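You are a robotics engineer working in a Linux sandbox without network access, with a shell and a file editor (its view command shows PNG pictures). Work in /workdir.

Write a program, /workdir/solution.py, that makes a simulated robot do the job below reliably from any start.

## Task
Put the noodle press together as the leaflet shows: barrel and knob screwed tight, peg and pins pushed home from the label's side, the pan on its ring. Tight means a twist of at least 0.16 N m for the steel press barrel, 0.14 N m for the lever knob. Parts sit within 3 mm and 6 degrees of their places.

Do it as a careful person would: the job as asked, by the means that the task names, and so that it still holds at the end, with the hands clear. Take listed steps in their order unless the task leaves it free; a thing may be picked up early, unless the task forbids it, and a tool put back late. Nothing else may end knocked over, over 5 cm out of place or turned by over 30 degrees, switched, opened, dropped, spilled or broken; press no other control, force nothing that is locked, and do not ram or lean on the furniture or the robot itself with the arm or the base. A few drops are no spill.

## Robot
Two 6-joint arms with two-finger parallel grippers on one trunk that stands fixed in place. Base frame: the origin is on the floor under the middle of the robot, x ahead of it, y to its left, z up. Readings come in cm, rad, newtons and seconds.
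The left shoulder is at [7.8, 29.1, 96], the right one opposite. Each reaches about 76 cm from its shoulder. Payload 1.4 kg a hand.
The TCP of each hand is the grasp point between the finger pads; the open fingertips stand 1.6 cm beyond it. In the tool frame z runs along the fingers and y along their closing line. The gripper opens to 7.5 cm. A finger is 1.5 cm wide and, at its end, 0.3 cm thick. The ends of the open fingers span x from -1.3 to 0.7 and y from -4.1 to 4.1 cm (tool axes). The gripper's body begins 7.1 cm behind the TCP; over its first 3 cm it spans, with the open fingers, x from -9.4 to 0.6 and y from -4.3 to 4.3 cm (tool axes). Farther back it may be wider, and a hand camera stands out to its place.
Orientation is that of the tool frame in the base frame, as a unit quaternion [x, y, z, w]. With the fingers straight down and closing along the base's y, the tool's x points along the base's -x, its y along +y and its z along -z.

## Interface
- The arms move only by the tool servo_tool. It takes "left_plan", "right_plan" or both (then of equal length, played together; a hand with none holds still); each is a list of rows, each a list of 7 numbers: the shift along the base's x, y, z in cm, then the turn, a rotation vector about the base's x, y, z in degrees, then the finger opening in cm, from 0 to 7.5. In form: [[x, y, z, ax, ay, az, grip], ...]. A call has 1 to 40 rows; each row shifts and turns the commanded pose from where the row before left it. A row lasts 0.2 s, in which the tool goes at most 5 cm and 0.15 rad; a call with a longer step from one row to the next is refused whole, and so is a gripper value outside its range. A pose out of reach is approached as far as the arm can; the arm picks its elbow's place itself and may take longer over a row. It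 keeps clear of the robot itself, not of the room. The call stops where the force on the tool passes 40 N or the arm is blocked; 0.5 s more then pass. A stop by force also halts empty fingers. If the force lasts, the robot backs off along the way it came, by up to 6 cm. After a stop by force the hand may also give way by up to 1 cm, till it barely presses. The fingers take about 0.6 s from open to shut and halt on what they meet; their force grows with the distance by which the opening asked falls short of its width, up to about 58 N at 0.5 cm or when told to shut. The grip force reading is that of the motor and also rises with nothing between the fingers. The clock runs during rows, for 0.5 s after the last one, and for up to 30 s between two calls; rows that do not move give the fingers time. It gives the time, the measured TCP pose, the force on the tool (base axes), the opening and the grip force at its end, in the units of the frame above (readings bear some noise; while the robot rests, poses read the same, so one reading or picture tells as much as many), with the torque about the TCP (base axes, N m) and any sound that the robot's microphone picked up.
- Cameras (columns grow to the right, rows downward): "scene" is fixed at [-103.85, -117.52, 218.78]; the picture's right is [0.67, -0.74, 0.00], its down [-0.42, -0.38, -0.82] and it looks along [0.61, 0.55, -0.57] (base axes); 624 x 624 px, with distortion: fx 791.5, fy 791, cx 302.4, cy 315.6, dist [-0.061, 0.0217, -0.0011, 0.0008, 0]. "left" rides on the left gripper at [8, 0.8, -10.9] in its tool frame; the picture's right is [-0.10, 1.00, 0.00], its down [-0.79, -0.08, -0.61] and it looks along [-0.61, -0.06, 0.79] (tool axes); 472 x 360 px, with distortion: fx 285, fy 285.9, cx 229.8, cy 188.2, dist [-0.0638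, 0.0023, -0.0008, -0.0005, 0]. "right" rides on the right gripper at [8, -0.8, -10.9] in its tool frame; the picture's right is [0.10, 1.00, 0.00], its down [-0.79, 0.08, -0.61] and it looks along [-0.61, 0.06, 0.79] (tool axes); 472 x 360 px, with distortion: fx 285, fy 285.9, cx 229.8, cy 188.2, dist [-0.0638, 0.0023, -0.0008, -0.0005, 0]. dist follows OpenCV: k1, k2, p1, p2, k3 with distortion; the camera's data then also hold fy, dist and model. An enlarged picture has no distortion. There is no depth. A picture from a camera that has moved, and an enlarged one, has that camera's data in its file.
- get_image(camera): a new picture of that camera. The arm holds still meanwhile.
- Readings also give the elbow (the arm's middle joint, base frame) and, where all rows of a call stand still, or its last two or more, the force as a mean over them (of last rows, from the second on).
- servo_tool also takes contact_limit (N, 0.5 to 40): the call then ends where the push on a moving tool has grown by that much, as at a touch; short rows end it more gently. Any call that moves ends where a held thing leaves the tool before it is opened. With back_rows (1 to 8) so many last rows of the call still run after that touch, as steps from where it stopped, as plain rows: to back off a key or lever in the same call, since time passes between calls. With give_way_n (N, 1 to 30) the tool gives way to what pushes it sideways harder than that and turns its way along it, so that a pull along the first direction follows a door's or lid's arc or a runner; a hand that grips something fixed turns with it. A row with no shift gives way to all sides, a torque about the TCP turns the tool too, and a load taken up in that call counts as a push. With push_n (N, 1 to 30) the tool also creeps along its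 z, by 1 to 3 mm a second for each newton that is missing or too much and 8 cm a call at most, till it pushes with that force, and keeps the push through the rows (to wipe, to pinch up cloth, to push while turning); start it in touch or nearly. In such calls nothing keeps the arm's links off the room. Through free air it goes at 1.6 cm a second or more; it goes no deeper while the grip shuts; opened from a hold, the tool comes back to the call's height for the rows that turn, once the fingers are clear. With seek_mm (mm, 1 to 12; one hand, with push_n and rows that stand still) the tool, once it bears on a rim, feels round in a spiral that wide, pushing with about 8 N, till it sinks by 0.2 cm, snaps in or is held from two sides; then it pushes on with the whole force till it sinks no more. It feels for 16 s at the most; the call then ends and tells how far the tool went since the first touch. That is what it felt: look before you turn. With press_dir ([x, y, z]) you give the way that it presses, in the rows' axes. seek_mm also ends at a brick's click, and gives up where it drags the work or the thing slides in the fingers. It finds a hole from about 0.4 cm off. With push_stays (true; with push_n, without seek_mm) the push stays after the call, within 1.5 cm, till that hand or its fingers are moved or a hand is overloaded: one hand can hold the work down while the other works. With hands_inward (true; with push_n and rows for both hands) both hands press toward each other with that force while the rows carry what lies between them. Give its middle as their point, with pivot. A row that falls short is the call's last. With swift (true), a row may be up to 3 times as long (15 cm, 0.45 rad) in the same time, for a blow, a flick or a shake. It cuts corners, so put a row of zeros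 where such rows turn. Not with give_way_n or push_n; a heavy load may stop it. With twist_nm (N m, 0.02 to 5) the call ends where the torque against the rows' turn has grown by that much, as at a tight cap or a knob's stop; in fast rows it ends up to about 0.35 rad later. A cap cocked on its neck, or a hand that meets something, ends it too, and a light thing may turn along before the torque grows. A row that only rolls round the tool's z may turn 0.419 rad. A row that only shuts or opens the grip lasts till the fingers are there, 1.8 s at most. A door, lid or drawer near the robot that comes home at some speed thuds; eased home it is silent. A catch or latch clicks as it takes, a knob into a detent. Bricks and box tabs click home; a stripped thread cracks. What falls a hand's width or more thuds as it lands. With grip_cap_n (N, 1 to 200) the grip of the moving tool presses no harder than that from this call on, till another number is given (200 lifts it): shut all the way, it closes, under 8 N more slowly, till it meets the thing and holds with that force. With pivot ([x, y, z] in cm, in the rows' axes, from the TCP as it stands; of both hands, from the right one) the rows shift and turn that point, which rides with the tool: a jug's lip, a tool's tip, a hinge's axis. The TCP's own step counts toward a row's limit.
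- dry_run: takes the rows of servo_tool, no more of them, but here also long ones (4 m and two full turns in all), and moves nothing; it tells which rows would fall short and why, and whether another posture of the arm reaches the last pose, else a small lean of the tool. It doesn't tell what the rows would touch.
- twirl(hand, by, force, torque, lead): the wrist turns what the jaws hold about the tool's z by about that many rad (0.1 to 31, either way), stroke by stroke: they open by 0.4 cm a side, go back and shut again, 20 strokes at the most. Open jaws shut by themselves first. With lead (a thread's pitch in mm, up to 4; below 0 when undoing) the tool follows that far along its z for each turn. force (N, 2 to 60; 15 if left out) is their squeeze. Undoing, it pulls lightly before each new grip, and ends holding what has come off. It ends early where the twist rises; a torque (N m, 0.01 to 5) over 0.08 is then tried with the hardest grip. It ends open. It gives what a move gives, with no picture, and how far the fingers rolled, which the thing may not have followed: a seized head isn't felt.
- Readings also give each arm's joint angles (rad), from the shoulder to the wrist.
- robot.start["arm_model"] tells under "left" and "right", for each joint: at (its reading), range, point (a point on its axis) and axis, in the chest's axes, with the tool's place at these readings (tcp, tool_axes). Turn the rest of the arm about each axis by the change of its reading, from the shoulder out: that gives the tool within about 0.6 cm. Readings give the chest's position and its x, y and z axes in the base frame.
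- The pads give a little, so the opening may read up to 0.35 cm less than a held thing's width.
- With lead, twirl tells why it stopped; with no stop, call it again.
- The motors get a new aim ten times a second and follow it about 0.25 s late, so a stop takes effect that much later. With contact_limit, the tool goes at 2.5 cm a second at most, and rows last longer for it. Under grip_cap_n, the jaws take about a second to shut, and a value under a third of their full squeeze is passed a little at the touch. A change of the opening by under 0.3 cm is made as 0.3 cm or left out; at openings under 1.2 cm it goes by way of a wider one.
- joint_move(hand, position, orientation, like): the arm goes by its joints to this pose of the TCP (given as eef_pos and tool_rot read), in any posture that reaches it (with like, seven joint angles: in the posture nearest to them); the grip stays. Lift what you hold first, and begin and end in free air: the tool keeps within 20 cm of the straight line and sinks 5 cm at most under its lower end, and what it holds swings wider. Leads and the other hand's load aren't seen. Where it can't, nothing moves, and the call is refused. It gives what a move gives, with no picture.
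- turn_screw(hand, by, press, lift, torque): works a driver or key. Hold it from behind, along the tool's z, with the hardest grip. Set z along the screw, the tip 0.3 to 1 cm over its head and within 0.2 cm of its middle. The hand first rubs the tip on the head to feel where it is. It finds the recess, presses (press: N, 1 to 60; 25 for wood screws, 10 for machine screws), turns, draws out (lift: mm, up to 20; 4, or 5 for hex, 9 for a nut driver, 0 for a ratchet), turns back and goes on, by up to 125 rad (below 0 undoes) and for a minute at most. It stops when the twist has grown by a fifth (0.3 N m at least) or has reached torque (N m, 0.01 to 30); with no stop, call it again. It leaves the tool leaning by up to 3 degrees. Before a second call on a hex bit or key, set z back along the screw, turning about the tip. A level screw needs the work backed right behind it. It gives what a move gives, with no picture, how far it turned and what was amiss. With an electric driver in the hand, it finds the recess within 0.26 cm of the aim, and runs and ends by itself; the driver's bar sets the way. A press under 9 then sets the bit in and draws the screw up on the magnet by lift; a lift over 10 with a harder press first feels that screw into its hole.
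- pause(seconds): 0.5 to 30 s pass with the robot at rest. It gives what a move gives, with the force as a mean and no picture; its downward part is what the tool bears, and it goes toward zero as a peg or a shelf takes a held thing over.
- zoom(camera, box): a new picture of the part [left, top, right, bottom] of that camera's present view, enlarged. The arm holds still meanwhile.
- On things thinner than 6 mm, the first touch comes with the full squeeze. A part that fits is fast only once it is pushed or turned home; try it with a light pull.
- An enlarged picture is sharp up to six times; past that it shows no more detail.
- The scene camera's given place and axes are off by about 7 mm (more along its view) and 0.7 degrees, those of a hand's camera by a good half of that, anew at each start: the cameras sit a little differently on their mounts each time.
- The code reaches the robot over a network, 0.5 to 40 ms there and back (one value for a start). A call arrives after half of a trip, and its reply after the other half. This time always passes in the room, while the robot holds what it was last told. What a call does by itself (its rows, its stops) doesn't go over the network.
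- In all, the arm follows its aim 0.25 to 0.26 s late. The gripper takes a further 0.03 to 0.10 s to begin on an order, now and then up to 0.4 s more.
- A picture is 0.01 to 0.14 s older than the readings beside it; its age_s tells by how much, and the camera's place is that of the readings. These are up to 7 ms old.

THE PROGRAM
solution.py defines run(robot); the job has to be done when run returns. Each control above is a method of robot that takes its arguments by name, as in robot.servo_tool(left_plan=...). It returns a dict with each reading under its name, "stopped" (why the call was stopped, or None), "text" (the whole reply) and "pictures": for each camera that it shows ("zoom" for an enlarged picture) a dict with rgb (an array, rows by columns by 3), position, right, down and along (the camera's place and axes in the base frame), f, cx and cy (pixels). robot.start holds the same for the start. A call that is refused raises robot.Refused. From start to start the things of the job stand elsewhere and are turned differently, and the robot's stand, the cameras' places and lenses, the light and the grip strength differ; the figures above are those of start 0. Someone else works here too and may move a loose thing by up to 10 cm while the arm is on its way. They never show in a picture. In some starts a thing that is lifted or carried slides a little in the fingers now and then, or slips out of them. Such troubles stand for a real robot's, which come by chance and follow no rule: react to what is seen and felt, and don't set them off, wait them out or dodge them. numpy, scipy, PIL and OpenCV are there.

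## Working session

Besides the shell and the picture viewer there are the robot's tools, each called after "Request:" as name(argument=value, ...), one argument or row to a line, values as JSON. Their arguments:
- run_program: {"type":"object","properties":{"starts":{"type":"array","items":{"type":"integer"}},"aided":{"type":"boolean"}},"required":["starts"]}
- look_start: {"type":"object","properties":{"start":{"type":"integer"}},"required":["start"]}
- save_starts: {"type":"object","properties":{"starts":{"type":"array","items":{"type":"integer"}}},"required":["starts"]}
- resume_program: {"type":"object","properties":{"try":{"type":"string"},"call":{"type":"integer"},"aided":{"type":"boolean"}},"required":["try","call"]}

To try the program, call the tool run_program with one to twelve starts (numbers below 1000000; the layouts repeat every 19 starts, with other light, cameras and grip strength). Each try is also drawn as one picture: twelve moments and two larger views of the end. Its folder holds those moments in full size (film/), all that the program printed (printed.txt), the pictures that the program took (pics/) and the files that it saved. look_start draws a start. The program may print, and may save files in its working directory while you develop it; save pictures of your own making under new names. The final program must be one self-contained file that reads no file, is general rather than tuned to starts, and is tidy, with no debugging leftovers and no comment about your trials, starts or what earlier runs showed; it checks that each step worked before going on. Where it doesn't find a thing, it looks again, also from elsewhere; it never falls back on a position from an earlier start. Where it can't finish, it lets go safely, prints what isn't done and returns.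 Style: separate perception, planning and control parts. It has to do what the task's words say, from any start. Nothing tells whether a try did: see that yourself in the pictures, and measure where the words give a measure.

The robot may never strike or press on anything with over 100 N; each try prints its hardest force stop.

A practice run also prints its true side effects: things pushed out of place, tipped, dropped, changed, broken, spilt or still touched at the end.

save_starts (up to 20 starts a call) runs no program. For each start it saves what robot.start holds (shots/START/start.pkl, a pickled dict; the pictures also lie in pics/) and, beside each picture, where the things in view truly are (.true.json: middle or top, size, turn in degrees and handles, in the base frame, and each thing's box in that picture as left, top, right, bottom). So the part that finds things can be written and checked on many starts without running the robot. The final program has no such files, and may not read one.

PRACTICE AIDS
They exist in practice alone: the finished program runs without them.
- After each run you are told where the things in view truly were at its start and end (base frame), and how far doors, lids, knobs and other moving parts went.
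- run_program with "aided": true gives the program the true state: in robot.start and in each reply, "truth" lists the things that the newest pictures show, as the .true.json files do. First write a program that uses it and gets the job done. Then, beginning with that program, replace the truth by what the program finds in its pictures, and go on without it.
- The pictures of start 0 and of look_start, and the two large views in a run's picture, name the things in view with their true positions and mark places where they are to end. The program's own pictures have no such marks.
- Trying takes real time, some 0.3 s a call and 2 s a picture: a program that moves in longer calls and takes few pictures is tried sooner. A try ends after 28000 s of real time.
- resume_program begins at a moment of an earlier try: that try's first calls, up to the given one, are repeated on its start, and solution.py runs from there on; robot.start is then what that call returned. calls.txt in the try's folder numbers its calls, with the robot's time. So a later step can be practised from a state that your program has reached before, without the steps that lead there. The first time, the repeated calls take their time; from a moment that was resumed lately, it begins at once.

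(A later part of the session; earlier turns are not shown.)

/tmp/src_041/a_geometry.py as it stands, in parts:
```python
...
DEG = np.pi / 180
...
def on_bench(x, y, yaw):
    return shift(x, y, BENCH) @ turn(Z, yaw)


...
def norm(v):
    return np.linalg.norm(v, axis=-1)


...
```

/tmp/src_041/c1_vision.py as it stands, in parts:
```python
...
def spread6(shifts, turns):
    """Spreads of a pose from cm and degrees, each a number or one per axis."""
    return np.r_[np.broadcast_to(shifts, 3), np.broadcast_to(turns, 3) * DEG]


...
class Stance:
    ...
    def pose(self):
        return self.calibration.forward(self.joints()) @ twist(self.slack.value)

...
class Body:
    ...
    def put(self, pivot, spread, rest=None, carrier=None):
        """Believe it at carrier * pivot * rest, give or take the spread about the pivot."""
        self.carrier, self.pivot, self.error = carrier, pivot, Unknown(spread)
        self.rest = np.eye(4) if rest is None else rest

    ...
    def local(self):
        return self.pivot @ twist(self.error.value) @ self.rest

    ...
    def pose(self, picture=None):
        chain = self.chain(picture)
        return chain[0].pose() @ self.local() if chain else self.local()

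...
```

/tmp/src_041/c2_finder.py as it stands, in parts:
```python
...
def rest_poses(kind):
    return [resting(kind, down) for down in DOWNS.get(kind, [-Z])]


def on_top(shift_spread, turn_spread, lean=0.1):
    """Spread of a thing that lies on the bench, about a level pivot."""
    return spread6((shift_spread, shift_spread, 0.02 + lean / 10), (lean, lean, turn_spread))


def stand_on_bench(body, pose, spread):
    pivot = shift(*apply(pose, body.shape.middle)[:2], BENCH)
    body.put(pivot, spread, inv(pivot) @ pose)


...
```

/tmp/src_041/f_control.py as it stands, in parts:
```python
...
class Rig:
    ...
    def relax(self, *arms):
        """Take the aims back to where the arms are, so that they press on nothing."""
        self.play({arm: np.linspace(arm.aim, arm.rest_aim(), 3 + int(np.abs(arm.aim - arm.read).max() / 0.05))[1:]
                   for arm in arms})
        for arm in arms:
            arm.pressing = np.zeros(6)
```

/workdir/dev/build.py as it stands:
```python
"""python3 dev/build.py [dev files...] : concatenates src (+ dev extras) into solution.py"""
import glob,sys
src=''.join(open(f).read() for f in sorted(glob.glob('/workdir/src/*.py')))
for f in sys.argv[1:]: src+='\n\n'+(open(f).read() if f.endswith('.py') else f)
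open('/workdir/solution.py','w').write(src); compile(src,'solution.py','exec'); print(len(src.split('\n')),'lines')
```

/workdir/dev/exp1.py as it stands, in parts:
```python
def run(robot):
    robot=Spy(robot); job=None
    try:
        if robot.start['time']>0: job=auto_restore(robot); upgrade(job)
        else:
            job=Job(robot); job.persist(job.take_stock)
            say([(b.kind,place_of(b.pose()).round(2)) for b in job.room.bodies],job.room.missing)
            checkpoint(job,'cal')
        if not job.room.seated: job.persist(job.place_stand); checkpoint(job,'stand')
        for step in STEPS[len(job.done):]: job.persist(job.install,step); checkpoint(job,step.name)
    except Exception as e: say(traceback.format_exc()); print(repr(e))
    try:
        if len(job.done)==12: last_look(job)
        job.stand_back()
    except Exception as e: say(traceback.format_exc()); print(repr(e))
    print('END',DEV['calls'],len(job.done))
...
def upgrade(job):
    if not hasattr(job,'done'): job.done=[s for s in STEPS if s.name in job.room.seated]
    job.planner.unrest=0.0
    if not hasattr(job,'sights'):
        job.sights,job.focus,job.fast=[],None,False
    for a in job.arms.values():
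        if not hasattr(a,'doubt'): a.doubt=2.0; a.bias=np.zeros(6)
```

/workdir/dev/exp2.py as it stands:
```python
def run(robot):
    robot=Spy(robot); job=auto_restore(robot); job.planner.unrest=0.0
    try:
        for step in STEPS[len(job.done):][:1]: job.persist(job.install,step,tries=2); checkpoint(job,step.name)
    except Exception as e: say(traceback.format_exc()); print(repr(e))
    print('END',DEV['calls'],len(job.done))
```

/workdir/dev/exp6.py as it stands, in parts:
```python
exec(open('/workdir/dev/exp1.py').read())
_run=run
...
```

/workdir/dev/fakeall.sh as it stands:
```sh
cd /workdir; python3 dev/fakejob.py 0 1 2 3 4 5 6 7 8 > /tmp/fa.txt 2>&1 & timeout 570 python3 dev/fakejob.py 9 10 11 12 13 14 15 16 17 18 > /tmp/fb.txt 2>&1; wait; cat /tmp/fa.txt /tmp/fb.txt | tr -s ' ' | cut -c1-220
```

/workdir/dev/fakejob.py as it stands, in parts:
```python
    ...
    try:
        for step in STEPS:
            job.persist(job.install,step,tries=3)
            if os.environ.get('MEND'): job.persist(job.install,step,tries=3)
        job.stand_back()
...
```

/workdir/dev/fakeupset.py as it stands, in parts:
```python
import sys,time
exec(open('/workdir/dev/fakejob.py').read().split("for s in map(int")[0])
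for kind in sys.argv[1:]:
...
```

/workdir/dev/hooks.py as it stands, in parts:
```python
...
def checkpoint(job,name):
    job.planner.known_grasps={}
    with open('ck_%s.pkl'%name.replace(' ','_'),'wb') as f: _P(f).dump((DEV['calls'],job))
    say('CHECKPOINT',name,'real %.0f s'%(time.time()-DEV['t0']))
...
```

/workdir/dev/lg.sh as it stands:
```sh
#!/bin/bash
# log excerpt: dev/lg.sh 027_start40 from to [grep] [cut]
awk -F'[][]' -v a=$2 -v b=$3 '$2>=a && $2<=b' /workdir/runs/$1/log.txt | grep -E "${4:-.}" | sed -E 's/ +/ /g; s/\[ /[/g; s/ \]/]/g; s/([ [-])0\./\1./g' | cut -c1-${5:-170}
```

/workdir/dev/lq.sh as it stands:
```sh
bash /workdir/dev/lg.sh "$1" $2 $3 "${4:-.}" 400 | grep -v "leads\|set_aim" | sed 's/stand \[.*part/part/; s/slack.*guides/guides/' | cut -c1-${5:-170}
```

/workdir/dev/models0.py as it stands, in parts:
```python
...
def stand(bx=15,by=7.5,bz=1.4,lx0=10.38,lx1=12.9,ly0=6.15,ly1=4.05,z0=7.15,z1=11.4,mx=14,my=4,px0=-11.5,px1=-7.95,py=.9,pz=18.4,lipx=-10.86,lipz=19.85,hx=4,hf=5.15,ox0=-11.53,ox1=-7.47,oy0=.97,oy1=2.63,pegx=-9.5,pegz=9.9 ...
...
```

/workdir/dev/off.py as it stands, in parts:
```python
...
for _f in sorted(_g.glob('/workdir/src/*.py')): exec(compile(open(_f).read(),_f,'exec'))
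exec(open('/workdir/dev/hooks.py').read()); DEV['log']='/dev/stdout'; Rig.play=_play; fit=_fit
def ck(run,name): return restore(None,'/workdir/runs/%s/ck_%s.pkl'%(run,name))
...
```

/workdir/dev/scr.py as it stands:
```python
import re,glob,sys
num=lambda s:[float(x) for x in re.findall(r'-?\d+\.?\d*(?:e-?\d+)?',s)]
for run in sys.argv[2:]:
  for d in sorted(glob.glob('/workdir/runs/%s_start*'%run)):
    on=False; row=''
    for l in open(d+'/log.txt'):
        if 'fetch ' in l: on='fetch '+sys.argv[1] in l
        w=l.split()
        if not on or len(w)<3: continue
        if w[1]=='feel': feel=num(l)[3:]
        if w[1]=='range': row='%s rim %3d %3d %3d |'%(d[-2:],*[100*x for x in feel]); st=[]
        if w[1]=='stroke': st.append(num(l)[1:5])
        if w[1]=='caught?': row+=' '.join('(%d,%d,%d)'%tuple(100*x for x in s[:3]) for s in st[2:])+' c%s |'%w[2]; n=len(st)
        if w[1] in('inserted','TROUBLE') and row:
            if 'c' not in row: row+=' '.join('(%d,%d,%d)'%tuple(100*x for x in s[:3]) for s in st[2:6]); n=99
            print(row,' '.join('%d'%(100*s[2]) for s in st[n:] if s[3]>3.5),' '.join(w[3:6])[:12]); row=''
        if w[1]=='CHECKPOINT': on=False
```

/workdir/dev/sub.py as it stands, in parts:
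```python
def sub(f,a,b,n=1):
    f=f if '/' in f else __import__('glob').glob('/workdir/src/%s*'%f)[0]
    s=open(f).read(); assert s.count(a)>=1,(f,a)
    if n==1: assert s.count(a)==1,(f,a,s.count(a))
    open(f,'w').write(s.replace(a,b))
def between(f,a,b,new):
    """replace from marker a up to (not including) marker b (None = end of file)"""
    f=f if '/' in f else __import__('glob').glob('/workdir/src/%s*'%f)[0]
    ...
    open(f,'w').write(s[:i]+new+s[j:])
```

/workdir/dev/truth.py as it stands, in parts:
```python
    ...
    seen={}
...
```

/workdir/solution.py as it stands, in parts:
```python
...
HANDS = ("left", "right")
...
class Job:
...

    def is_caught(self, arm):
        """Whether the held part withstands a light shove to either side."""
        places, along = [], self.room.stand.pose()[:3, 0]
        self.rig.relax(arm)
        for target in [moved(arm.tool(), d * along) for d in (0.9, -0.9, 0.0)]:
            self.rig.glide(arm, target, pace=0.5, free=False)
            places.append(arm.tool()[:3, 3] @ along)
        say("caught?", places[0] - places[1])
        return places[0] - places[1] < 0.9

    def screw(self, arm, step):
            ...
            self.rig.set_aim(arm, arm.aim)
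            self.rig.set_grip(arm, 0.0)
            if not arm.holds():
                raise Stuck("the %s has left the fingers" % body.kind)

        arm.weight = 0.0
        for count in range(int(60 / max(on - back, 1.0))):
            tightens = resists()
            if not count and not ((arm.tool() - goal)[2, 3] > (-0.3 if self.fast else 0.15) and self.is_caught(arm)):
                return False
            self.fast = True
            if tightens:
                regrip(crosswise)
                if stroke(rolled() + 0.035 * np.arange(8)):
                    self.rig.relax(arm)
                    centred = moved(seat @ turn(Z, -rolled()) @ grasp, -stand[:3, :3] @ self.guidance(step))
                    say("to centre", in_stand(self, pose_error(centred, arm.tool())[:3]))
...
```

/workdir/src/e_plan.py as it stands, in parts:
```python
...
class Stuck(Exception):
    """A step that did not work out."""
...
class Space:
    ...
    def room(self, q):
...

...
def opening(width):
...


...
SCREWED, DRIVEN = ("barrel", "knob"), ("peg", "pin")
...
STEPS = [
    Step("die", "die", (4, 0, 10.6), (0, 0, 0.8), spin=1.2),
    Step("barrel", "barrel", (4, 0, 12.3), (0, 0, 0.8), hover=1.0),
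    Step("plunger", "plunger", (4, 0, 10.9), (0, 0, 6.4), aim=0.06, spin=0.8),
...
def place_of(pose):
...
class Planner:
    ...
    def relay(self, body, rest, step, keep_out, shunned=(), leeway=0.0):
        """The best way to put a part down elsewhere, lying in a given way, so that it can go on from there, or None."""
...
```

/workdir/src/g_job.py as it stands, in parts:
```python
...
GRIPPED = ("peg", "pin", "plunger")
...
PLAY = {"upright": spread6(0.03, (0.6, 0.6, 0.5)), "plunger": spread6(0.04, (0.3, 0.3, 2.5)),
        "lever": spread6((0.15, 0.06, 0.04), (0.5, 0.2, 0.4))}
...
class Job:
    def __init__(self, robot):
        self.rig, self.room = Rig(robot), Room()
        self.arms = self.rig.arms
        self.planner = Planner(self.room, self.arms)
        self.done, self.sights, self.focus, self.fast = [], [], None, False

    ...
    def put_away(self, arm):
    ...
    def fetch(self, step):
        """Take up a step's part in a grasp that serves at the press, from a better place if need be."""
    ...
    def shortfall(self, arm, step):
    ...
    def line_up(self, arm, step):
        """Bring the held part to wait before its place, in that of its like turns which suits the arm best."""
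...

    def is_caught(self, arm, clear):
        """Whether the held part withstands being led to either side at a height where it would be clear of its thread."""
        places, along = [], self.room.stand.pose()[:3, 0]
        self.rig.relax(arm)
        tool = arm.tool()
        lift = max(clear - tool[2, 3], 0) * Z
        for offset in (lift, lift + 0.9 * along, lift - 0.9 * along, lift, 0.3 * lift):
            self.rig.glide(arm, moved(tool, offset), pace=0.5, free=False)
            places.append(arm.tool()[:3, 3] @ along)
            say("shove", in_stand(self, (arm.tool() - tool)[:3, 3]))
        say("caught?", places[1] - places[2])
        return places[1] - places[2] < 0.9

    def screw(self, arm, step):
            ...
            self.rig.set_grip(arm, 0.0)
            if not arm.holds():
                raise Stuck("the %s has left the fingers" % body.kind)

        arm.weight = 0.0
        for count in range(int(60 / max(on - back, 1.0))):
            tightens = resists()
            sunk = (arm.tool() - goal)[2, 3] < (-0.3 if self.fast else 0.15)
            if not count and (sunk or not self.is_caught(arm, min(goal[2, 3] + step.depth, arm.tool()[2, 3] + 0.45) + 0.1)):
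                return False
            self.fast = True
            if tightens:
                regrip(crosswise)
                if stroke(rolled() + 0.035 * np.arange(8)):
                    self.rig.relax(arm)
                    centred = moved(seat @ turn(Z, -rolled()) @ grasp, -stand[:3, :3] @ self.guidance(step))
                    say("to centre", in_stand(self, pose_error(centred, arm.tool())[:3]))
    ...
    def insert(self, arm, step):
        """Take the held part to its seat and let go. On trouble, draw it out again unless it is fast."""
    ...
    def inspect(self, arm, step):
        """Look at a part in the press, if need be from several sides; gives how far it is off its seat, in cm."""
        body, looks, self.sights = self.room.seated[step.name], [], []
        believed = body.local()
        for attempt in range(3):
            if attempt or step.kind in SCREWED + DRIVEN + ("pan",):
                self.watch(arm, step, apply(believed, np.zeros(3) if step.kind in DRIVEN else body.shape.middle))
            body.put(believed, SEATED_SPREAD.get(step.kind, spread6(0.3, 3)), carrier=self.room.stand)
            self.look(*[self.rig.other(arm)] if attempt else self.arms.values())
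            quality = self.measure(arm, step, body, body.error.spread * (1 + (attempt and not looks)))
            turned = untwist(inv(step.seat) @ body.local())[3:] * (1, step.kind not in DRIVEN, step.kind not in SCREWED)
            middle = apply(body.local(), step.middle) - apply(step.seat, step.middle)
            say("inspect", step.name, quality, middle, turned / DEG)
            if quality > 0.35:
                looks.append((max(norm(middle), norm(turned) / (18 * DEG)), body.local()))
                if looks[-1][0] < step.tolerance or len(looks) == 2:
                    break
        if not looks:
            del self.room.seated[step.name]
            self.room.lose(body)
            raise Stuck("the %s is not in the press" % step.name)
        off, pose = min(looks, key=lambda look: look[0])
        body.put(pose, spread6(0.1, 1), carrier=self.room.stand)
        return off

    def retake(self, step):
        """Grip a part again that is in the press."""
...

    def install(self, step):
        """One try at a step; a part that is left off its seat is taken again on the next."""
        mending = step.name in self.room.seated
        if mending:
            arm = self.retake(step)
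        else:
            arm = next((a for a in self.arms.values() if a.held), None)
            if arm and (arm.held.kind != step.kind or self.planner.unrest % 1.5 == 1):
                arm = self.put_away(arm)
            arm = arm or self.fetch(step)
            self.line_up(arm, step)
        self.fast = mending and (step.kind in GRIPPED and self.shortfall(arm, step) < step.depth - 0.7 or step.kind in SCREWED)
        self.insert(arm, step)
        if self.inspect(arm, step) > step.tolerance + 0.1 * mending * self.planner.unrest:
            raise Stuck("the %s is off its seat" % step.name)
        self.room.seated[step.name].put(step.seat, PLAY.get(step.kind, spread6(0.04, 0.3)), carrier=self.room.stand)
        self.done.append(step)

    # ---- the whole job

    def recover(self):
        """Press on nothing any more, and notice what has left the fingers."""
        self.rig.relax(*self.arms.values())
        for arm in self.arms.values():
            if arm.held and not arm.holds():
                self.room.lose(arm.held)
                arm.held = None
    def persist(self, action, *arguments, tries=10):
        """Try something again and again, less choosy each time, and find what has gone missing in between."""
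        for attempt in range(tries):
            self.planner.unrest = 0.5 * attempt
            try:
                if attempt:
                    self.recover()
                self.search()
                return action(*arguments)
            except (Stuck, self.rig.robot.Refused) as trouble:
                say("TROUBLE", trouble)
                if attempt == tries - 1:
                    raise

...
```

```bash
cd /workdir && grep -n "class Step" src/*.py && sed -n "$(grep -n 'class Step' src/e_plan.py | cut -d: -f1),+75p" src/e_plan.py; cat dev/sub.py; cat dev/sum.sh
```

```text
src/e_plan.py:234:class Step:
class Step:
    """A part's way into the press: it waits at the first pose, hovers, enters, and ends at the last.

    The guides are the parts that it enters; an opener is a stage of the way that comes before.
    It meets the rim with a lean (degrees about x and y), within aim (cm) and spin (degrees) of its line,
    and may be stirred there so many times.
    It keeps a berth (cm) from a stop beside its seat till it is nearly down.
    At the end it is pressed firm (N), then the fingers part by the opening."""

    def __init__(self, name, kind, seat, entry, guides=(), hover=0.5, aside=(0, 0, 0), tip=(0, 0, 0), opener=None,
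                 lean=(0, 0), aim=0.08, spin=2.5, stirs=2, firm=4.0, berth=(0, 0, 0), opening=0.9, tolerance=0.26):
        self.name, self.kind, self.guides, self.tip, self.hover = name, kind, guides, np.array(tip, float), hover
        self.aim, self.spin, self.stirs, self.berth = aim, spin, stirs, np.array(berth, float)
        self.firm, self.opening, self.tolerance = firm, opening, tolerance
        self.middle = opener.tip if opener else SHAPES[kind].middle * (0, 0, 1)
        self.seat, self.depth = shift(*seat), norm(entry)
        self.inward = -np.array(entry) / self.depth
        self.narrow = (self.inward == 0) & (self.berth == 0)
        offsets = np.array([entry - 2.2 * self.inward + aside, entry - hover * self.inward, np.divide(entry, 2)]) + berth
        self.way = np.array([moved(self.seat, offset) for offset in (*offsets, 0.0)])
        leaning = shift(0, -0.015 * lean[0], 0) @ turn(X, lean[0] * DEG) @ turn(Y, lean[1] * DEG)
        self.way[:2] = self.way[:2] @ shift(*tip) @ leaning @ shift(*-self.tip)
        self.stages = [opener, self] if opener else [self]
        self.route = np.concatenate([opener.way[:3], self.way[1:]]) if opener else self.way

    def liking(self, grasps):
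        """Extra costs of grasps: a screw is held along its axis; a pin nearly in line, yet with its tip in sight."""
        costs = np.where(grasps.costs < 2, 0.0, np.inf)
        if self.kind in SCREWED:
            costs[grasps.poses[:, 2, 2] > -0.999] = np.inf
        if self.kind in DRIVEN:
            end_on = -unit(grasps.poses[:, :3] @ np.r_[EYE, 1])[:, 1]
            costs += np.where(end_on > 0.93, np.inf, 1.5 * (1 - grasps.poses[:, 1, 2]) + np.maximum(end_on, 0))
        return costs


SCREWED, DRIVEN = ("barrel", "knob"), ("peg", "pin")
UPRIGHTS = ["first upright", "second upright"]
STEPS = [
    Step("die", "die", (4, 0, 10.6), (0, 0, 0.8), spin=1.2),
    Step("barrel", "barrel", (4, 0, 12.3), (0, 0, 0.8), hover=1.0),
    Step("plunger", "plunger", (4, 0, 10.9), (0, 0, 6.4), aim=0.06, spin=0.8),
    Step("first upright", "upright", (-9.5, 1.8, 8.4), (0, 0, 3.0), aside=(0, 1.8, -0.7), lean=(-2, 0), aim=0.05, spin=0.5),
    Step("second upright", "upright", (-9.5, -1.8, 8.4), (0, 0, 3.0), aside=(0, -1.8, -0.7), lean=(2, 0), aim=0.05, spin=0.5),
    Step("peg", "peg", (-9.5, -4.0, 9.9), (0, -8.4, 0), tip=(0, 8.4, 0), stirs=1),
    Step("lever", "lever", (3.25, 0, 18.4), (0, 0, 2.6), ["plunger"], tip=(-1.0, 0, 0), lean=(0, -7), berth=(0.45, 0, 0), spin=1.0, stirs=4,
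         opener=Step("lever's end", "lever", (3.7, 0, 22.0), (0, 0, 3.4), UPRIGHTS, tip=(-12.4, 0, 0), spin=1.0, stirs=1, firm=0)),
    Step("pivot pin", "pin", (-9.5, -2.6, 19.7), (0, -5.6, 0), ["second upright"], tip=(0, 5.6, 0), stirs=1),
    Step("fork pin", "pin", (4.0, -1.75, 19.7), (0, -5.6, 0), ["plunger"], tip=(0, 5.6, 0), stirs=1),
    Step("head block", "head", (-9.5, 0, 23.4), (0, 0, 2.0), UPRIGHTS, spin=0.8),
    Step("knob", "knob", (15.7, 0, 20.0), (0, 0, 1.0), ["lever"], hover=1.0),
    Step("pan", "pan", (4, 0, 1.6), (0, 0, 0.1), hover=0.7, aside=(0, -11.0, -1.5), firm=0, opening=3.0, tolerance=0.19),
]

# Where the other hand backs the press against a peg or pin: the face's y, the fingers' opening
# and the turns of their closing line about the pin, from upright, in degrees.
BACKINGS = {"peg": (4.0, 2.4, np.arange(0, 360, 15)), "pivot pin": (2.6, 2.4, np.arange(0, 360, 15)),
            "fork pin": (0.9, 4.6, (75, 90, 105, 255, 270, 285))}


# ======================================================================================
# Planning 3: views, transfers and the moving of the stand
# ======================================================================================

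WORK_POSE = np.array([41.0, 23.0, -157 * DEG])
PARKED = np.array([-0.95, 0.0, 1.65, 1.3, 1.57, 0.0])


def bench_ways(tools):
    """Tool poses of a pick from the bench: waiting, nearing, gripping, lifted."""
    return np.stack([backed(tools, 5.5), backed(tools, 2.5), tools, moved(tools, 3.5 * Z)], -3)


def basis(first, hint):
    first = first / norm(first)[:, None]
    second = np.cross(first, hint)
def sub(f,a,b,n=1):
    f=f if '/' in f else __import__('glob').glob('/workdir/src/%s*'%f)[0]
    s=open(f).read(); assert s.count(a)>=1,(f,a)
    if n==1: assert s.count(a)==1,(f,a,s.count(a))
    open(f,'w').write(s.replace(a,b))
def between(f,a,b,new):
    """replace from marker a up to (not including) marker b (None = end of file)"""
    f=f if '/' in f else __import__('glob').glob('/workdir/src/%s*'%f)[0]
    s=open(f).read(); assert s.count(a)==1,(f,a,s.count(a)); i=s.index(a); j=len(s) if b is None else s.index(b,i+1)
    open(f,'w').write(s[:i]+new+s[j:])
#!/bin/bash
# short summary of a batch: dev/sum.sh 023
for d in /workdir/runs/$1_start*; do echo "== $(basename $d): $(grep CHECKPOINT $d/log.txt | sed 's/\[\([0-9]*\)\] CHECKPOINT \(.*\) real.*/\2@\1/' | tail -${2:-3} | tr '\n' ',')"; grep -E "TROUBLE|SLID|heard|^[A-Za-z.<>_]*(Error|Stuck|Halted|Refused)" $d/log.txt | cut -c1-${4:-150} | head -${3:-12}; done
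```

```bash
cd /workdir && python3 dev/scr.py knob 041 | cut -c1-200; python3 dev/scr.py barrel 041 | cut -c1-200; bash dev/lq.sh 041_start86 808 880 | cut -c1-220 | tail -50
```

```text
81 rim   5  10  56 |(-6,-3,49) (-9,13,55) (-6,24,48) c0.49 | 23 10 22 8 21 12 17 13 True True sh
82 rim   1  26  54 |(3,-7,48) (5,-6,43) (8,4,52) (-5,-6,47) c0.51 | 9 12 10 15 14 14 9 14 True True sh
83 rim  -1  32  56 |(9,-2,45) (-16,17,41) (-3,46,33) (8,63,34) c0.45 | 16 10 3 18 8 14 11 21 True True sh
84 rim  -1   6  65 |(-4,2,54) (7,2,55) (1,-20,50) (-3,3,47) c0.48 | 2 6 19 11 11 8 7 17 True True sh
85 rim  37   1  79 |(-52,-14,79) (-24,56,81) (18,4,79) (-14,1,75) c1.06 |  True False s
85 rim  -2  21  60 |(2,-5,59) (-6,-2,30) (-4,24,28) (9,23,30) c0.39 | 21 18 24 16 25 20 18 24 True True sh
86 rim  20 -13  73 |(-14,8,70) (-4,52,69) (26,23,69) (-6,28,69) c0.49 |  knob has lef
87 rim  -2   4  61 |(-3,0,44) (-7,9,40) (-7,23,55) (-12,11,45) c0.5 | 10 6 23 20 17 13 28 22 True True sh
88 rim -19   1  62 |(4,1,40) (5,2,35) (4,-1,34) (-12,4,33) c0.5 | 5 5 8 13 2 4 5 9 True True sh
89 rim  -1  18  53 |(2,-15,46) (-11,0,41) (-3,5,50) (-14,14,44) c0.54 | 13 8 5 -12 4 6 6 8 True True sh
91 rim  -5   2  68 |(1,-3,50) (-1,-14,47) (-21,-23,52) (-33,1,48) c0.51 | 28 39 34 25 22 25 23 36 True True sh
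92 rim  -9   5  67 |(9,5,53) (1,1,51) (-4,-1,42) (-8,14,46) c0.46 | 6 10 8 13 12 8 7 8 True True sh
81 rim   6  13  74 |(0,-1,70) (-25,24,69) (-3,52,66) (33,45,62) c0.38 | 19 8 2 True True sh
82 rim   2  -1  67 |(4,1,60) (-5,0,59) (2,2,56) (0,5,56) c0.39 | 5 7 5 True True sh
83 rim   0   2  70 |(-2,0,66) (-6,4,57) (4,11,51) c0.35 | 31 28 27 True True sh
84 rim   1  -8  77 |(1,5,72) (10,-4,65) (0,-9,53) c0.36 | 19 21 25 True True sh
85 rim -16  17  80 |(0,-3,70) (4,-2,65) (6,-15,55) (0,-12,53) c0.38 | 32 28 27 True True sh
86 rim  -5   1  68 |(4,2,66) (-4,-4,60) (4,-2,56) (5,4,54) c0.44 | 2 4 -7 True True sh
87 rim   0   2  64 |(0,-3,62) (-1,-2,59) (-3,5,56) c0.37 | 4 11 10 True True sh
88 rim   0   1  73 |(-1,-1,67) (-4,-1,65) (-2,0,57) (3,4,55) c0.35 | 22 8 8 True True sh
89 rim  -2   2  66 |(-1,-1,62) (-2,-7,57) (-8,-4,59) (-6,7,54) c0.37 | 11 20 23 True True sh
90 rim  -1   4  77 |(-2,-1,72) (-7,2,69) (-3,4,61) (-1,5,59) c0.32 | 20 23 24 True True sh
91 rim   2  11  78 |(5,-4,74) (-4,-17,73) (-12,-16,62) (-13,-5,60) c0.38 | 8 14 17 True True sh
92 rim   1   0  70 |(1,5,67) (11,-18,56) (-14,-25,49) c0.37 | 11 14 7 True True sh
[808] measure [(0.67, 156), (0.69, 464), (0.64, 340), (0.7, 894)] part [.01 -.09 -.1 .01 .01 -.] guides [.19 .08 .02]
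[808] inspect head block .7 [.01 -.09 -.1] [.38 .32 -.14]
[808] CHECKPOINT head block real 1817 s
[808] relay knob left [39. 42.5 .75] 4.72 .0
[811] refind knob .83 59 [.14 -.12 -.04 .]
[814] grip knob left 3.0 [-.04 -.06 -.01 -. -. .]
[819] hold knob .79 .17 [.08 .02 -.13 -. -.02 .] down [.63 -. .77]
[826] refind knob .85 66 [.05 -.07 -.09 .]
[826] fetch knob left 1.81 [. . -1.] eye 105
[828] refind knob .82 59 [-.18 -.03 -.03 -.]
[832] grip knob left 3.0 [.34 .03 -.1 -. -.02 -.]
[833] line up knob 1.1
[840] hold knob .82 .2 [.15 .01 -.1 .01 .01 -.] down [-.01 -.02 1.]
[840] measure [(0.71, 828), (0.73, 674), (0.82, 298)] part [. . . -. -. -.] guides [.12 -.03 .02]
[848] measure [(0.71, 1658), (0.7, 1280), (0.78, 583)] part [. .01 -.02 . . -.] guides [.12 -.05 .03]
[853] miss [-.02 .08 -.] [-.73 -.67 -.07] line [.02 -.03 -1.] 1 1.27
[854] feel .02 -.0 [.12 -.05 .98]
[855] feel .11 .11 [.11 -.14 .89]
[856] feel .22 .2 [.13 -.15 .78]
[857] feel .27 .35 [.2 -.13 .73]
[858] range -.2 4.0 .77
[859] stroke at [-.17 .14 .67] roll .044 F [-3. .1 .9] T [.01 -.02 .05] w 3.0
[860] stroke at [-.13 .11 .68] roll .085 F [-4.4 .8 1.3] T [. .06 -.01] w 3.0
[861] stroke at [-.14 .08 .7] roll .124 F [-4.4 2.2 2.2] T [.04 -.01 .01] w 3.0
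[862] stroke at [-.04 .52 .69] roll 1.411 F [-3.7 3.5 1.7] T [-.01 . .05] w 3.0
[863] stroke at [.26 .23 .69] roll 2.705 F [3.3 -1.5 5.] T [.03 -.02 .08] w 3.0
[864] stroke at [-.06 .29 .69] roll 3.998 F [1.8 -2.7 5.1] T [-.03 -.04 .04] w 3.0
[868] caught? .49
[871] !! ['heard: thud'] None
[877] TROUBLE the knob has left the fingers
```

```bash
cd /workdir && cat > /tmp/e5.py <<'EOF'
exec(open('/workdir/dev/sub.py').read())
between('g','    def is_caught(','        for offset in (lift','''    def is_caught(self, arm):
        """Whether the held part withstands being lifted off its thread and led to either side."""
        places, along, lift = [], self.room.stand.pose()[:3, 0], 0.5 * Z
        self.rig.relax(arm)
        tool = arm.tool()
''')
sub('g','self.is_caught(arm, min(goal[2, 3] + step.depth, arm.tool()[2, 3] + 0.45) + 0.1)','self.is_caught(arm)')
sub('g','''gives how far it is off its seat, in cm."""
        body, looks''','''gives how far it is off its seat, in cm.

        What a peg or pin stands proud counts twice, as it may work further out."""
        body, looks''')
sub('g','''                looks.append((max(norm(middle), norm(turned) / (18 * DEG)), body.local()))''',
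'''                proud = -2 * (middle @ step.inward) * (step.kind in DRIVEN)
                looks.append((max(norm(middle), proud, norm(turned) / (18 * DEG)), body.local()))''')
between('g','    def install(','    # ---- the whole job','''    def confirm(self, arm, step, tolerance):
        """Count a step as done only if its part is seen on its seat."""
        self.done.discard(step.name)
        if self.inspect(arm, step) > tolerance:
            raise Stuck("the %s is off its seat" % step.name)
        self.room.seated[step.name].put(step.seat, PLAY.get(step.kind, spread6(0.04, 0.3)), carrier=self.room.stand)
        self.done.add(step.name)

    def install(self, step):
        """One try at a step. A part that is left off its seat is taken again on the next; one that is done is looked at."""
        if step.name in self.done:
            return self.confirm(self.arms["left"], step, step.tolerance)
        mending = step.name in self.room.seated
        if mending:
            arm = self.retake(step)
        else:
            arm = next((a for a in self.arms.values() if a.held), None)
            wants_new_grasp = self.attempt % 3 == 2
            if arm and (arm.held.kind != step.kind or wants_new_grasp):
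                self.put_away(arm)
            arm = arm if arm and arm.held else self.fetch(step)
            self.line_up(arm, step)
        self.fast = mending and (step.kind in GRIPPED and self.shortfall(arm, step) < step.depth - 0.7 or step.kind in SCREWED)
        self.insert(arm, step)
        self.confirm(arm, step, step.tolerance + 0.05 * mending * self.attempt)

''')
sub('g','self.done, self.sights, self.focus, self.fast = [], [], None, False','self.done, self.attempt = set(), 0\n        self.sights, self.focus, self.fast = [], None, False')
sub('g','            self.planner.unrest = 0.5 * attempt\n','            self.attempt, self.planner.unrest = attempt, 0.5 * attempt\n')
sub('e','''    At the end it is pressed firm (N), then the fingers part by the opening."""''','''    At the end it is pressed firm (N), then the fingers part by the opening.
    The work may loosen the parts of some earlier steps."""''')
sub('e','''opening=0.9, tolerance=0.26):''','''opening=0.9, tolerance=0.26, loosens=()):''')
sub('e','self.firm, self.opening, self.tolerance = firm, opening, tolerance','self.firm, self.opening, self.tolerance, self.loosens = firm, opening, tolerance, loosens')
sub('e','''["plunger"], tip=(0, 5.6, 0), stirs=1),''','''["plunger"], tip=(0, 5.6, 0), stirs=1, loosens=["pivot pin"]),''')
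sub('e','''["lever"], hover=1.0),''','''["lever"], hover=1.0, loosens=["fork pin", "pivot pin"]),''')
sub('e','''firm=0, opening=3.0, tolerance=0.19),
]
''','''firm=0, opening=3.0, tolerance=0.19),
]
STEP_NAMED = {step.name: step for step in STEPS}
SEQUENCE = [STEP_NAMED[name] for step in STEPS for name in (step.name, *step.loosens)]
''')
sub('/workdir/dev/exp1.py',"        for step in STEPS[len(job.done):]: job.persist(job.install,step); checkpoint(job,step.name)",
"        for i in todo(job): job.persist(job.install,SEQUENCE[i]); job.at=i+1; checkpoint(job,label(i))")
sub('/workdir/dev/exp1.py',"    if not hasattr(job,'done'): job.done=[s for s in STEPS if s.name in job.room.seated]\n","")
sub('/workdir/dev/exp2.py',"        for step in STEPS[len(job.done):][:1]: job.persist(job.install,step,tries=2); checkpoint(job,step.name)",
"        for i in todo(job)[:NSTEPS]: job.persist(job.install,SEQUENCE[i],tries=4); job.at=i+1; checkpoint(job,label(i))")
open('/workdir/dev/hooks.py','a').write('''
NSTEPS=1
def todo(job):
    if isinstance(job.done,list):
        job.at=SEQUENCE.index(STEP_NAMED[job.done[-1].name])+1 if job.done else 0
        job.done={s.name for s in job.done}; job.attempt=0
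    return list(range(getattr(job,'at',0),len(SEQUENCE)))
def label(i): return SEQUENCE[i].name+('' if SEQUENCE.index(SEQUENCE[i])==i else ' again%d'%i)
''')
sub('/workdir/dev/fakejob.py','''        for step in STEPS:
            job.persist(job.install,step,tries=3)
            if os.environ.get('MEND'): job.persist(job.install,step,tries=3)''','''        for step in SEQUENCE:
            again=step.name in job.done
            job.persist(job.install,step,tries=3)
            if os.environ.get('MEND') or again: job.done.discard(step.name); job.persist(job.install,step,tries=3)''')
EOF
python3 /tmp/e5.py && grep -n "done" dev/fake.py dev/fakeupset.py dev/off.py; bash dev/fakeall.sh
```

```text
0 OK 21s calls 421 sim 868 upri leve peg? die! | | | | upri | peg |0.3/99 | pin |0.3/99 pin |0.5/25 | knob | pan | 
1 OK 24s calls 409 sim 854 leve | | | | upri | peg |0.2/108 | pin |0.6/79 pin |0.6/79 PULL-head PULL-head head | knob | pan | 
2 OK 27s calls 447 sim 903 die upri leve pan die | barr | | | upri | peg |0.5/89 | pin! |0.6/79 pin |0.6/79 head | knob | | 
3 OK 20s calls 413 sim 850 die upri leve | | | | | peg |0.2/108 | pin |0.6/79 pin |0.6/79 head | knob | pan | 
4 OK 20s calls 404 sim 849 die | barr | | upri! | upri | peg! |0.5/89 | pin |0.5/89 pin |0.6/79 head | knob | | 
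5 OK 20s calls 361 sim 794 leve | | | | | |0.5/89 | pin |0.5/89 pin |0.6/79 head | knob | | 
6 OK 26s calls 395 sim 820 die leve pin | | | | | peg |0.0/118 | |0.2/108 pin |0.5/89 PULL-head PULL-head head | knob | | 
7 OK 20s calls 374 sim 806 leve | | | | upri | |0.2/108 | |0.3/99 pin |0.6/79 PULL-head PULL-head | knob | pan | 
8 OK 21s calls 402 sim 828 leve peg | | | | upri | |0.2/108 | pin |0.5/89 pin |0.6/79 head | knob | pan | 
9 OK 20s calls 404 sim 832 knob upri | barr | | | | peg |0.3/99 leve | pin |0.6/79 pin |0.6/79 head | | | 
10 OK 22s calls 400 sim 828 upri leve? barr | | plun | | upri | |0.2/108 | |0.3/99 pin |0.2/108 head | knob | | 
11 OK 22s calls 432 sim 884 die leve | barr | | | upri | peg |0.5/89 | pin |0.5/89 pin! |0.6/79 head | knob | pan | 
12 OK 19s calls 378 sim 780 plun leve peg pan | | | | | |0.0/118 | pin |0.3/99 pin |0.6/79 head | | | 
13 OK 17s calls 362 sim 752 leve! peg | | plun | | | |0.3/99 | pin |0.2/108 pin |0.6/79 | | pan | 
14 OK 21s calls 402 sim 867 upri upri leve? peg | | | | | |0.2/108 leve | |0.3/99 pin |0.6/79 head | knob | pan | 
15 OK 17s calls 372 sim 776 die | | | | | peg |0.2/108 leve | |0.2/108 pin |0.3/99 head | knob | pan | 
16 OK 18s calls 389 sim 814 leve pin | | | | | peg |0.5/89 | |0.6/79 pin |0.5/89 head | knob | pan | 
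17 OK 24s calls 408 sim 866 die leve | | | | upri | peg |0.5/89 | pin |0.5/89 pin |0.6/79 head | knob | pan | 
18 OK 20s calls 389 sim 800 leve | | | | | peg |0.3/99 | pin |0.2/108 pin |0.3/99 PULL-head PULL-head head | | | 
```

```bash
cd /workdir && cat > /tmp/p1.py <<'EOF'
exec(open('/workdir/dev/off.py').read())
import time
job=ck('041_start84','knob')
pan=[b for b in job.room.bodies if b.kind=='pan'][0]; p0=pan.pose(); print(place_of(p0))
step=STEP_NAMED['pan']
for dx,dy,a in [(0,0,0),(2,0,0),(4,0,0),(2,2,0),(2,-2,0),(2,0,.3),(2,0,-.3),(4,0,.3),(4,0,-.3)]:
    pl=place_of(p0)+(dx,dy,a); stand_on_bench(pan,on_bench(*pl),on_top(.3,2)); job.planner.known_grasps={}; t0=time.time()
    out=None
    for lw in (0,.35,.7):
        t=job.planner.relay(pan,rest_poses('pan')[0],step,place_of(job.room.stand.pose())[None],(),lw)
        if t: out=(lw,t.arm.hand,round(t.cost,1),t.grasp[:3,3].round(1),t.grasp[:3,2].round(2),t.width); break
    print(dx,dy,a,out,'%.0fs'%(time.time()-t0))
EOF
python3 /tmp/p1.py; python3 dev/build.py dev/hooks.py dev/exp2.py; grep CHECKPOINT runs/041_start84/log.txt | tail -2;  grep CHECKPOINT runs/041_start91/log.txt | tail -5
```

```text
[63.14 73.64  0.26]
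0 0 0 (0, 'left', np.float64(7.6), array([ -0.2, -11.7,   3.3]), array([ 0.55,  0.5 , -0.67]), np.float64(1.85)) 0s
2 0 0 (0.35, 'left', np.float64(7.7), array([ -0.3, -11.5,   3.3]), array([ 0.76,  0.12, -0.64]), np.float64(1.85)) 1s
4 0 0 None 1s
2 2 0 (0.35, 'left', np.float64(8.3), array([ -0.3, -11.7,   3.3]), array([ 0.68,  0.45, -0.58]), np.float64(1.85)) 1s
2 -2 0 (0.35, 'left', np.float64(7.2), array([-0.3, -9.6,  3.3]), array([ 0.72,  0.34, -0.61]), np.float64(1.85)) 1s
2 0 0.3 None 1s
2 0 -0.3 (0, 'left', np.float64(6.5), array([-0.2, -9.7,  3.3]), array([ 0.55,  0.5 , -0.67]), np.float64(1.85)) 0s
4 0 0.3 None 1s
4 0 -0.3 (0, 'left', np.float64(6.9), array([ -0.2, -11.7,   3.3]), array([ 0.55,  0.5 , -0.67]), np.float64(1.85)) 0s
3169 lines
[876] CHECKPOINT head block real 1898 s
[1103] CHECKPOINT knob real 2689 s
[796] CHECKPOINT pivot pin real 1751 s
[888] CHECKPOINT fork pin real 1951 s
[947] CHECKPOINT head block real 2049 s
[1122] CHECKPOINT knob real 2810 s
[1183] CHECKPOINT pan real 2892 s
```

Request:
resume_program(
  try="041_start91",
  call=888,
)

```text
start 91: the program crashed; ended at 1424 s after 0 calls; force stops 0; side effects: none; picture: runs/042_start91/film.png
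truly, at the start (base frame, cm): noodle press stand middle [52.1, 24.1, 83.9], turned 91.0 degrees; brass noodle die middle [30.9, 12.7, 75.2], turned -130.0 degrees; forked plunger middle [22.5, 40.3, 79.0], turned 56.0 degrees; press upright middle [34.2, -25.3, 82.5], turned -36.0 degrees; press upright middle [33.1, 4.2, 82.5], turned -46.0 degrees; head block middle [58.2, -15.7, 74.9], turned -16.0 degrees; press lever middle [38.7, 52.4, 75.3], turned 49.0 degrees; long wooden peg middle [35.8, -14.6, 74.6], turned -174.0 degrees; red-headed steel pin middle [22.6, 6.1, 74.6], turned 18.0 degrees; red-headed steel pin middle [41.3, -24.6, 74.6], turned 110.0 degrees; small noodle pan middle [60.1, 56.2, 76.0], turned 153.0 degrees; steel press barrel middle [32.3, 33.7, 76.5], turned -48.0 degrees; lever knob middle [56.4, -6.3, 75.7], turned -96.0 degrees; pin rest middle [29.5, -10.0, 75.0], turned -90.0 degrees; slotted block middle [47.0, -7.0, 75.3], turned -90.0 degrees
truly, at the end (base frame, cm): noodle press stand middle [40.8, 23.1, 83.9], turned -156.0 degrees; brass noodle die middle [37.2, 21.5, 85.9], turned 24.0 degrees; forked plunger middle [37.2, 21.5, 90.0], turned 24.0 degrees; press upright middle [48.8, 28.6, 91.0], turned 24.0 degrees; press upright middle [50.2, 25.4, 91.0], turned 24.0 degrees; head block middle [58.2, -15.7, 74.9], turned -16.0 degrees; press lever middle [37.8, 21.8, 93.8], turned -156.0 degrees; long wooden peg middle [49.2, 27.6, 84.0], turned -156.0 degrees; red-headed steel pin middle [49.1, 27.9, 93.8], turned -154.0 degrees; red-headed steel pin middle [37.3, 21.3, 93.7], turned -156.0 degrees; small noodle pan middle [60.1, 56.2, 76.0], turned 153.0 degrees; steel press barrel middle [37.2, 21.5, 89.0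], turned 10.0 degrees; lever knob middle [56.4, -6.3, 75.7], turned -96.0 degrees; pin rest middle [29.5, -10.0, 75.0], turned -90.0 degrees; slotted block middle [47.0, -7.0, 75.3], turned -90.0 degrees; noodle press leaflet middle [75.3, 14.9, 87.3], turned -86.0 degrees
Traceback (most recent call last):
  File "solution.py", line 3164, in run
    robot=Spy(robot); job=auto_restore(robot); job.planner.unrest=0.0
                          ~~~~~~~~~~~~^^^^^^^
  File "solution.py", line 3140, in auto_restore
    raise RuntimeError('no checkpoint')
RuntimeError: no checkpoint
```

```bash
cd /workdir && cat > /tmp/p2.py <<'EOF'
exec(open('/workdir/dev/off.py').read())
job=ck('041_start91','fork_pin')
print([job.arms[h].tool_read[:3,3] for h in HANDS])
EOF
python3 /tmp/p2.py; grep -n "^ *88[5-9]\|^ *89[0-1]" runs/041_start91/calls.txt | cut -c1-200; grep -n "import" solution.py; head -20 dev/truth.py
```

```text
[array([35.16, 25.32, 98.1 ]), array([29.95, 15.51, 99.9 ])]
885:885 1424.1 s get_image
886:886 1424.2 s get_image
887:887 1424.2 s zoom
888:888 1424.2 s zoom
889:889 1431.5 s servo_tool
890:890 1432.2 s joint_move
891:891 1432.2 s get_image
6:import contextlib
7:import itertools
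9:import cv2
10:import numpy as np
11:from scipy.spatial import ConvexHull, cKDTree
12:from scipy.spatial.transform import Rotation
3053:import pickle, time, json, traceback, os
3072:    if not pictures or __import__('sys')._getframe(1).f_code.co_name in('find','fit_held','fit_jointly'): return r
"""truth helpers (dev only): poses of the things in my model frames"""
import json,glob,pickle
KIND={'noodle press stand':'stand','brass noodle die':'die','forked plunger':'plunger','press upright':'upright','head block':'head','press lever':'lever','long wooden peg':'peg','red-headed steel pin':'pin','small noodle pan':'pan','steel press barrel':'barrel','lever knob':'knob','pin rest':'rest','slotted block':'block'}
def true_things(s):
    seen={}
    for f in sorted(glob.glob(f'/workdir/shots/{s}/pics/*.true.json')):
        for t in json.load(open(f))['things']: seen[(t['name'],tuple(t.get('centre',t.get('top',[0]))))]=t
    return list(seen.values())
def true_pose(t):
    k=KIND[t['name']]; c=np.array(t['centre'],float); R=turn(Z,t['yaw']*DEG)
    if k in('pin','peg'):
        mid=apply(np.eye(4),SHAPES[k].middle); return shift(*c)@R@turn(X,-t['tilt']*DEG)@shift(*-mid)
    if k=='pan': return shift(*c)@R@shift(0,3.72,-2)
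    return shift(*c)@R@shift(0,0,-t['size'][2]/2)
def layout(s): return [(KIND[t['name']],true_pose(t)) for t in true_things(s) if t['name'] in KIND]
```

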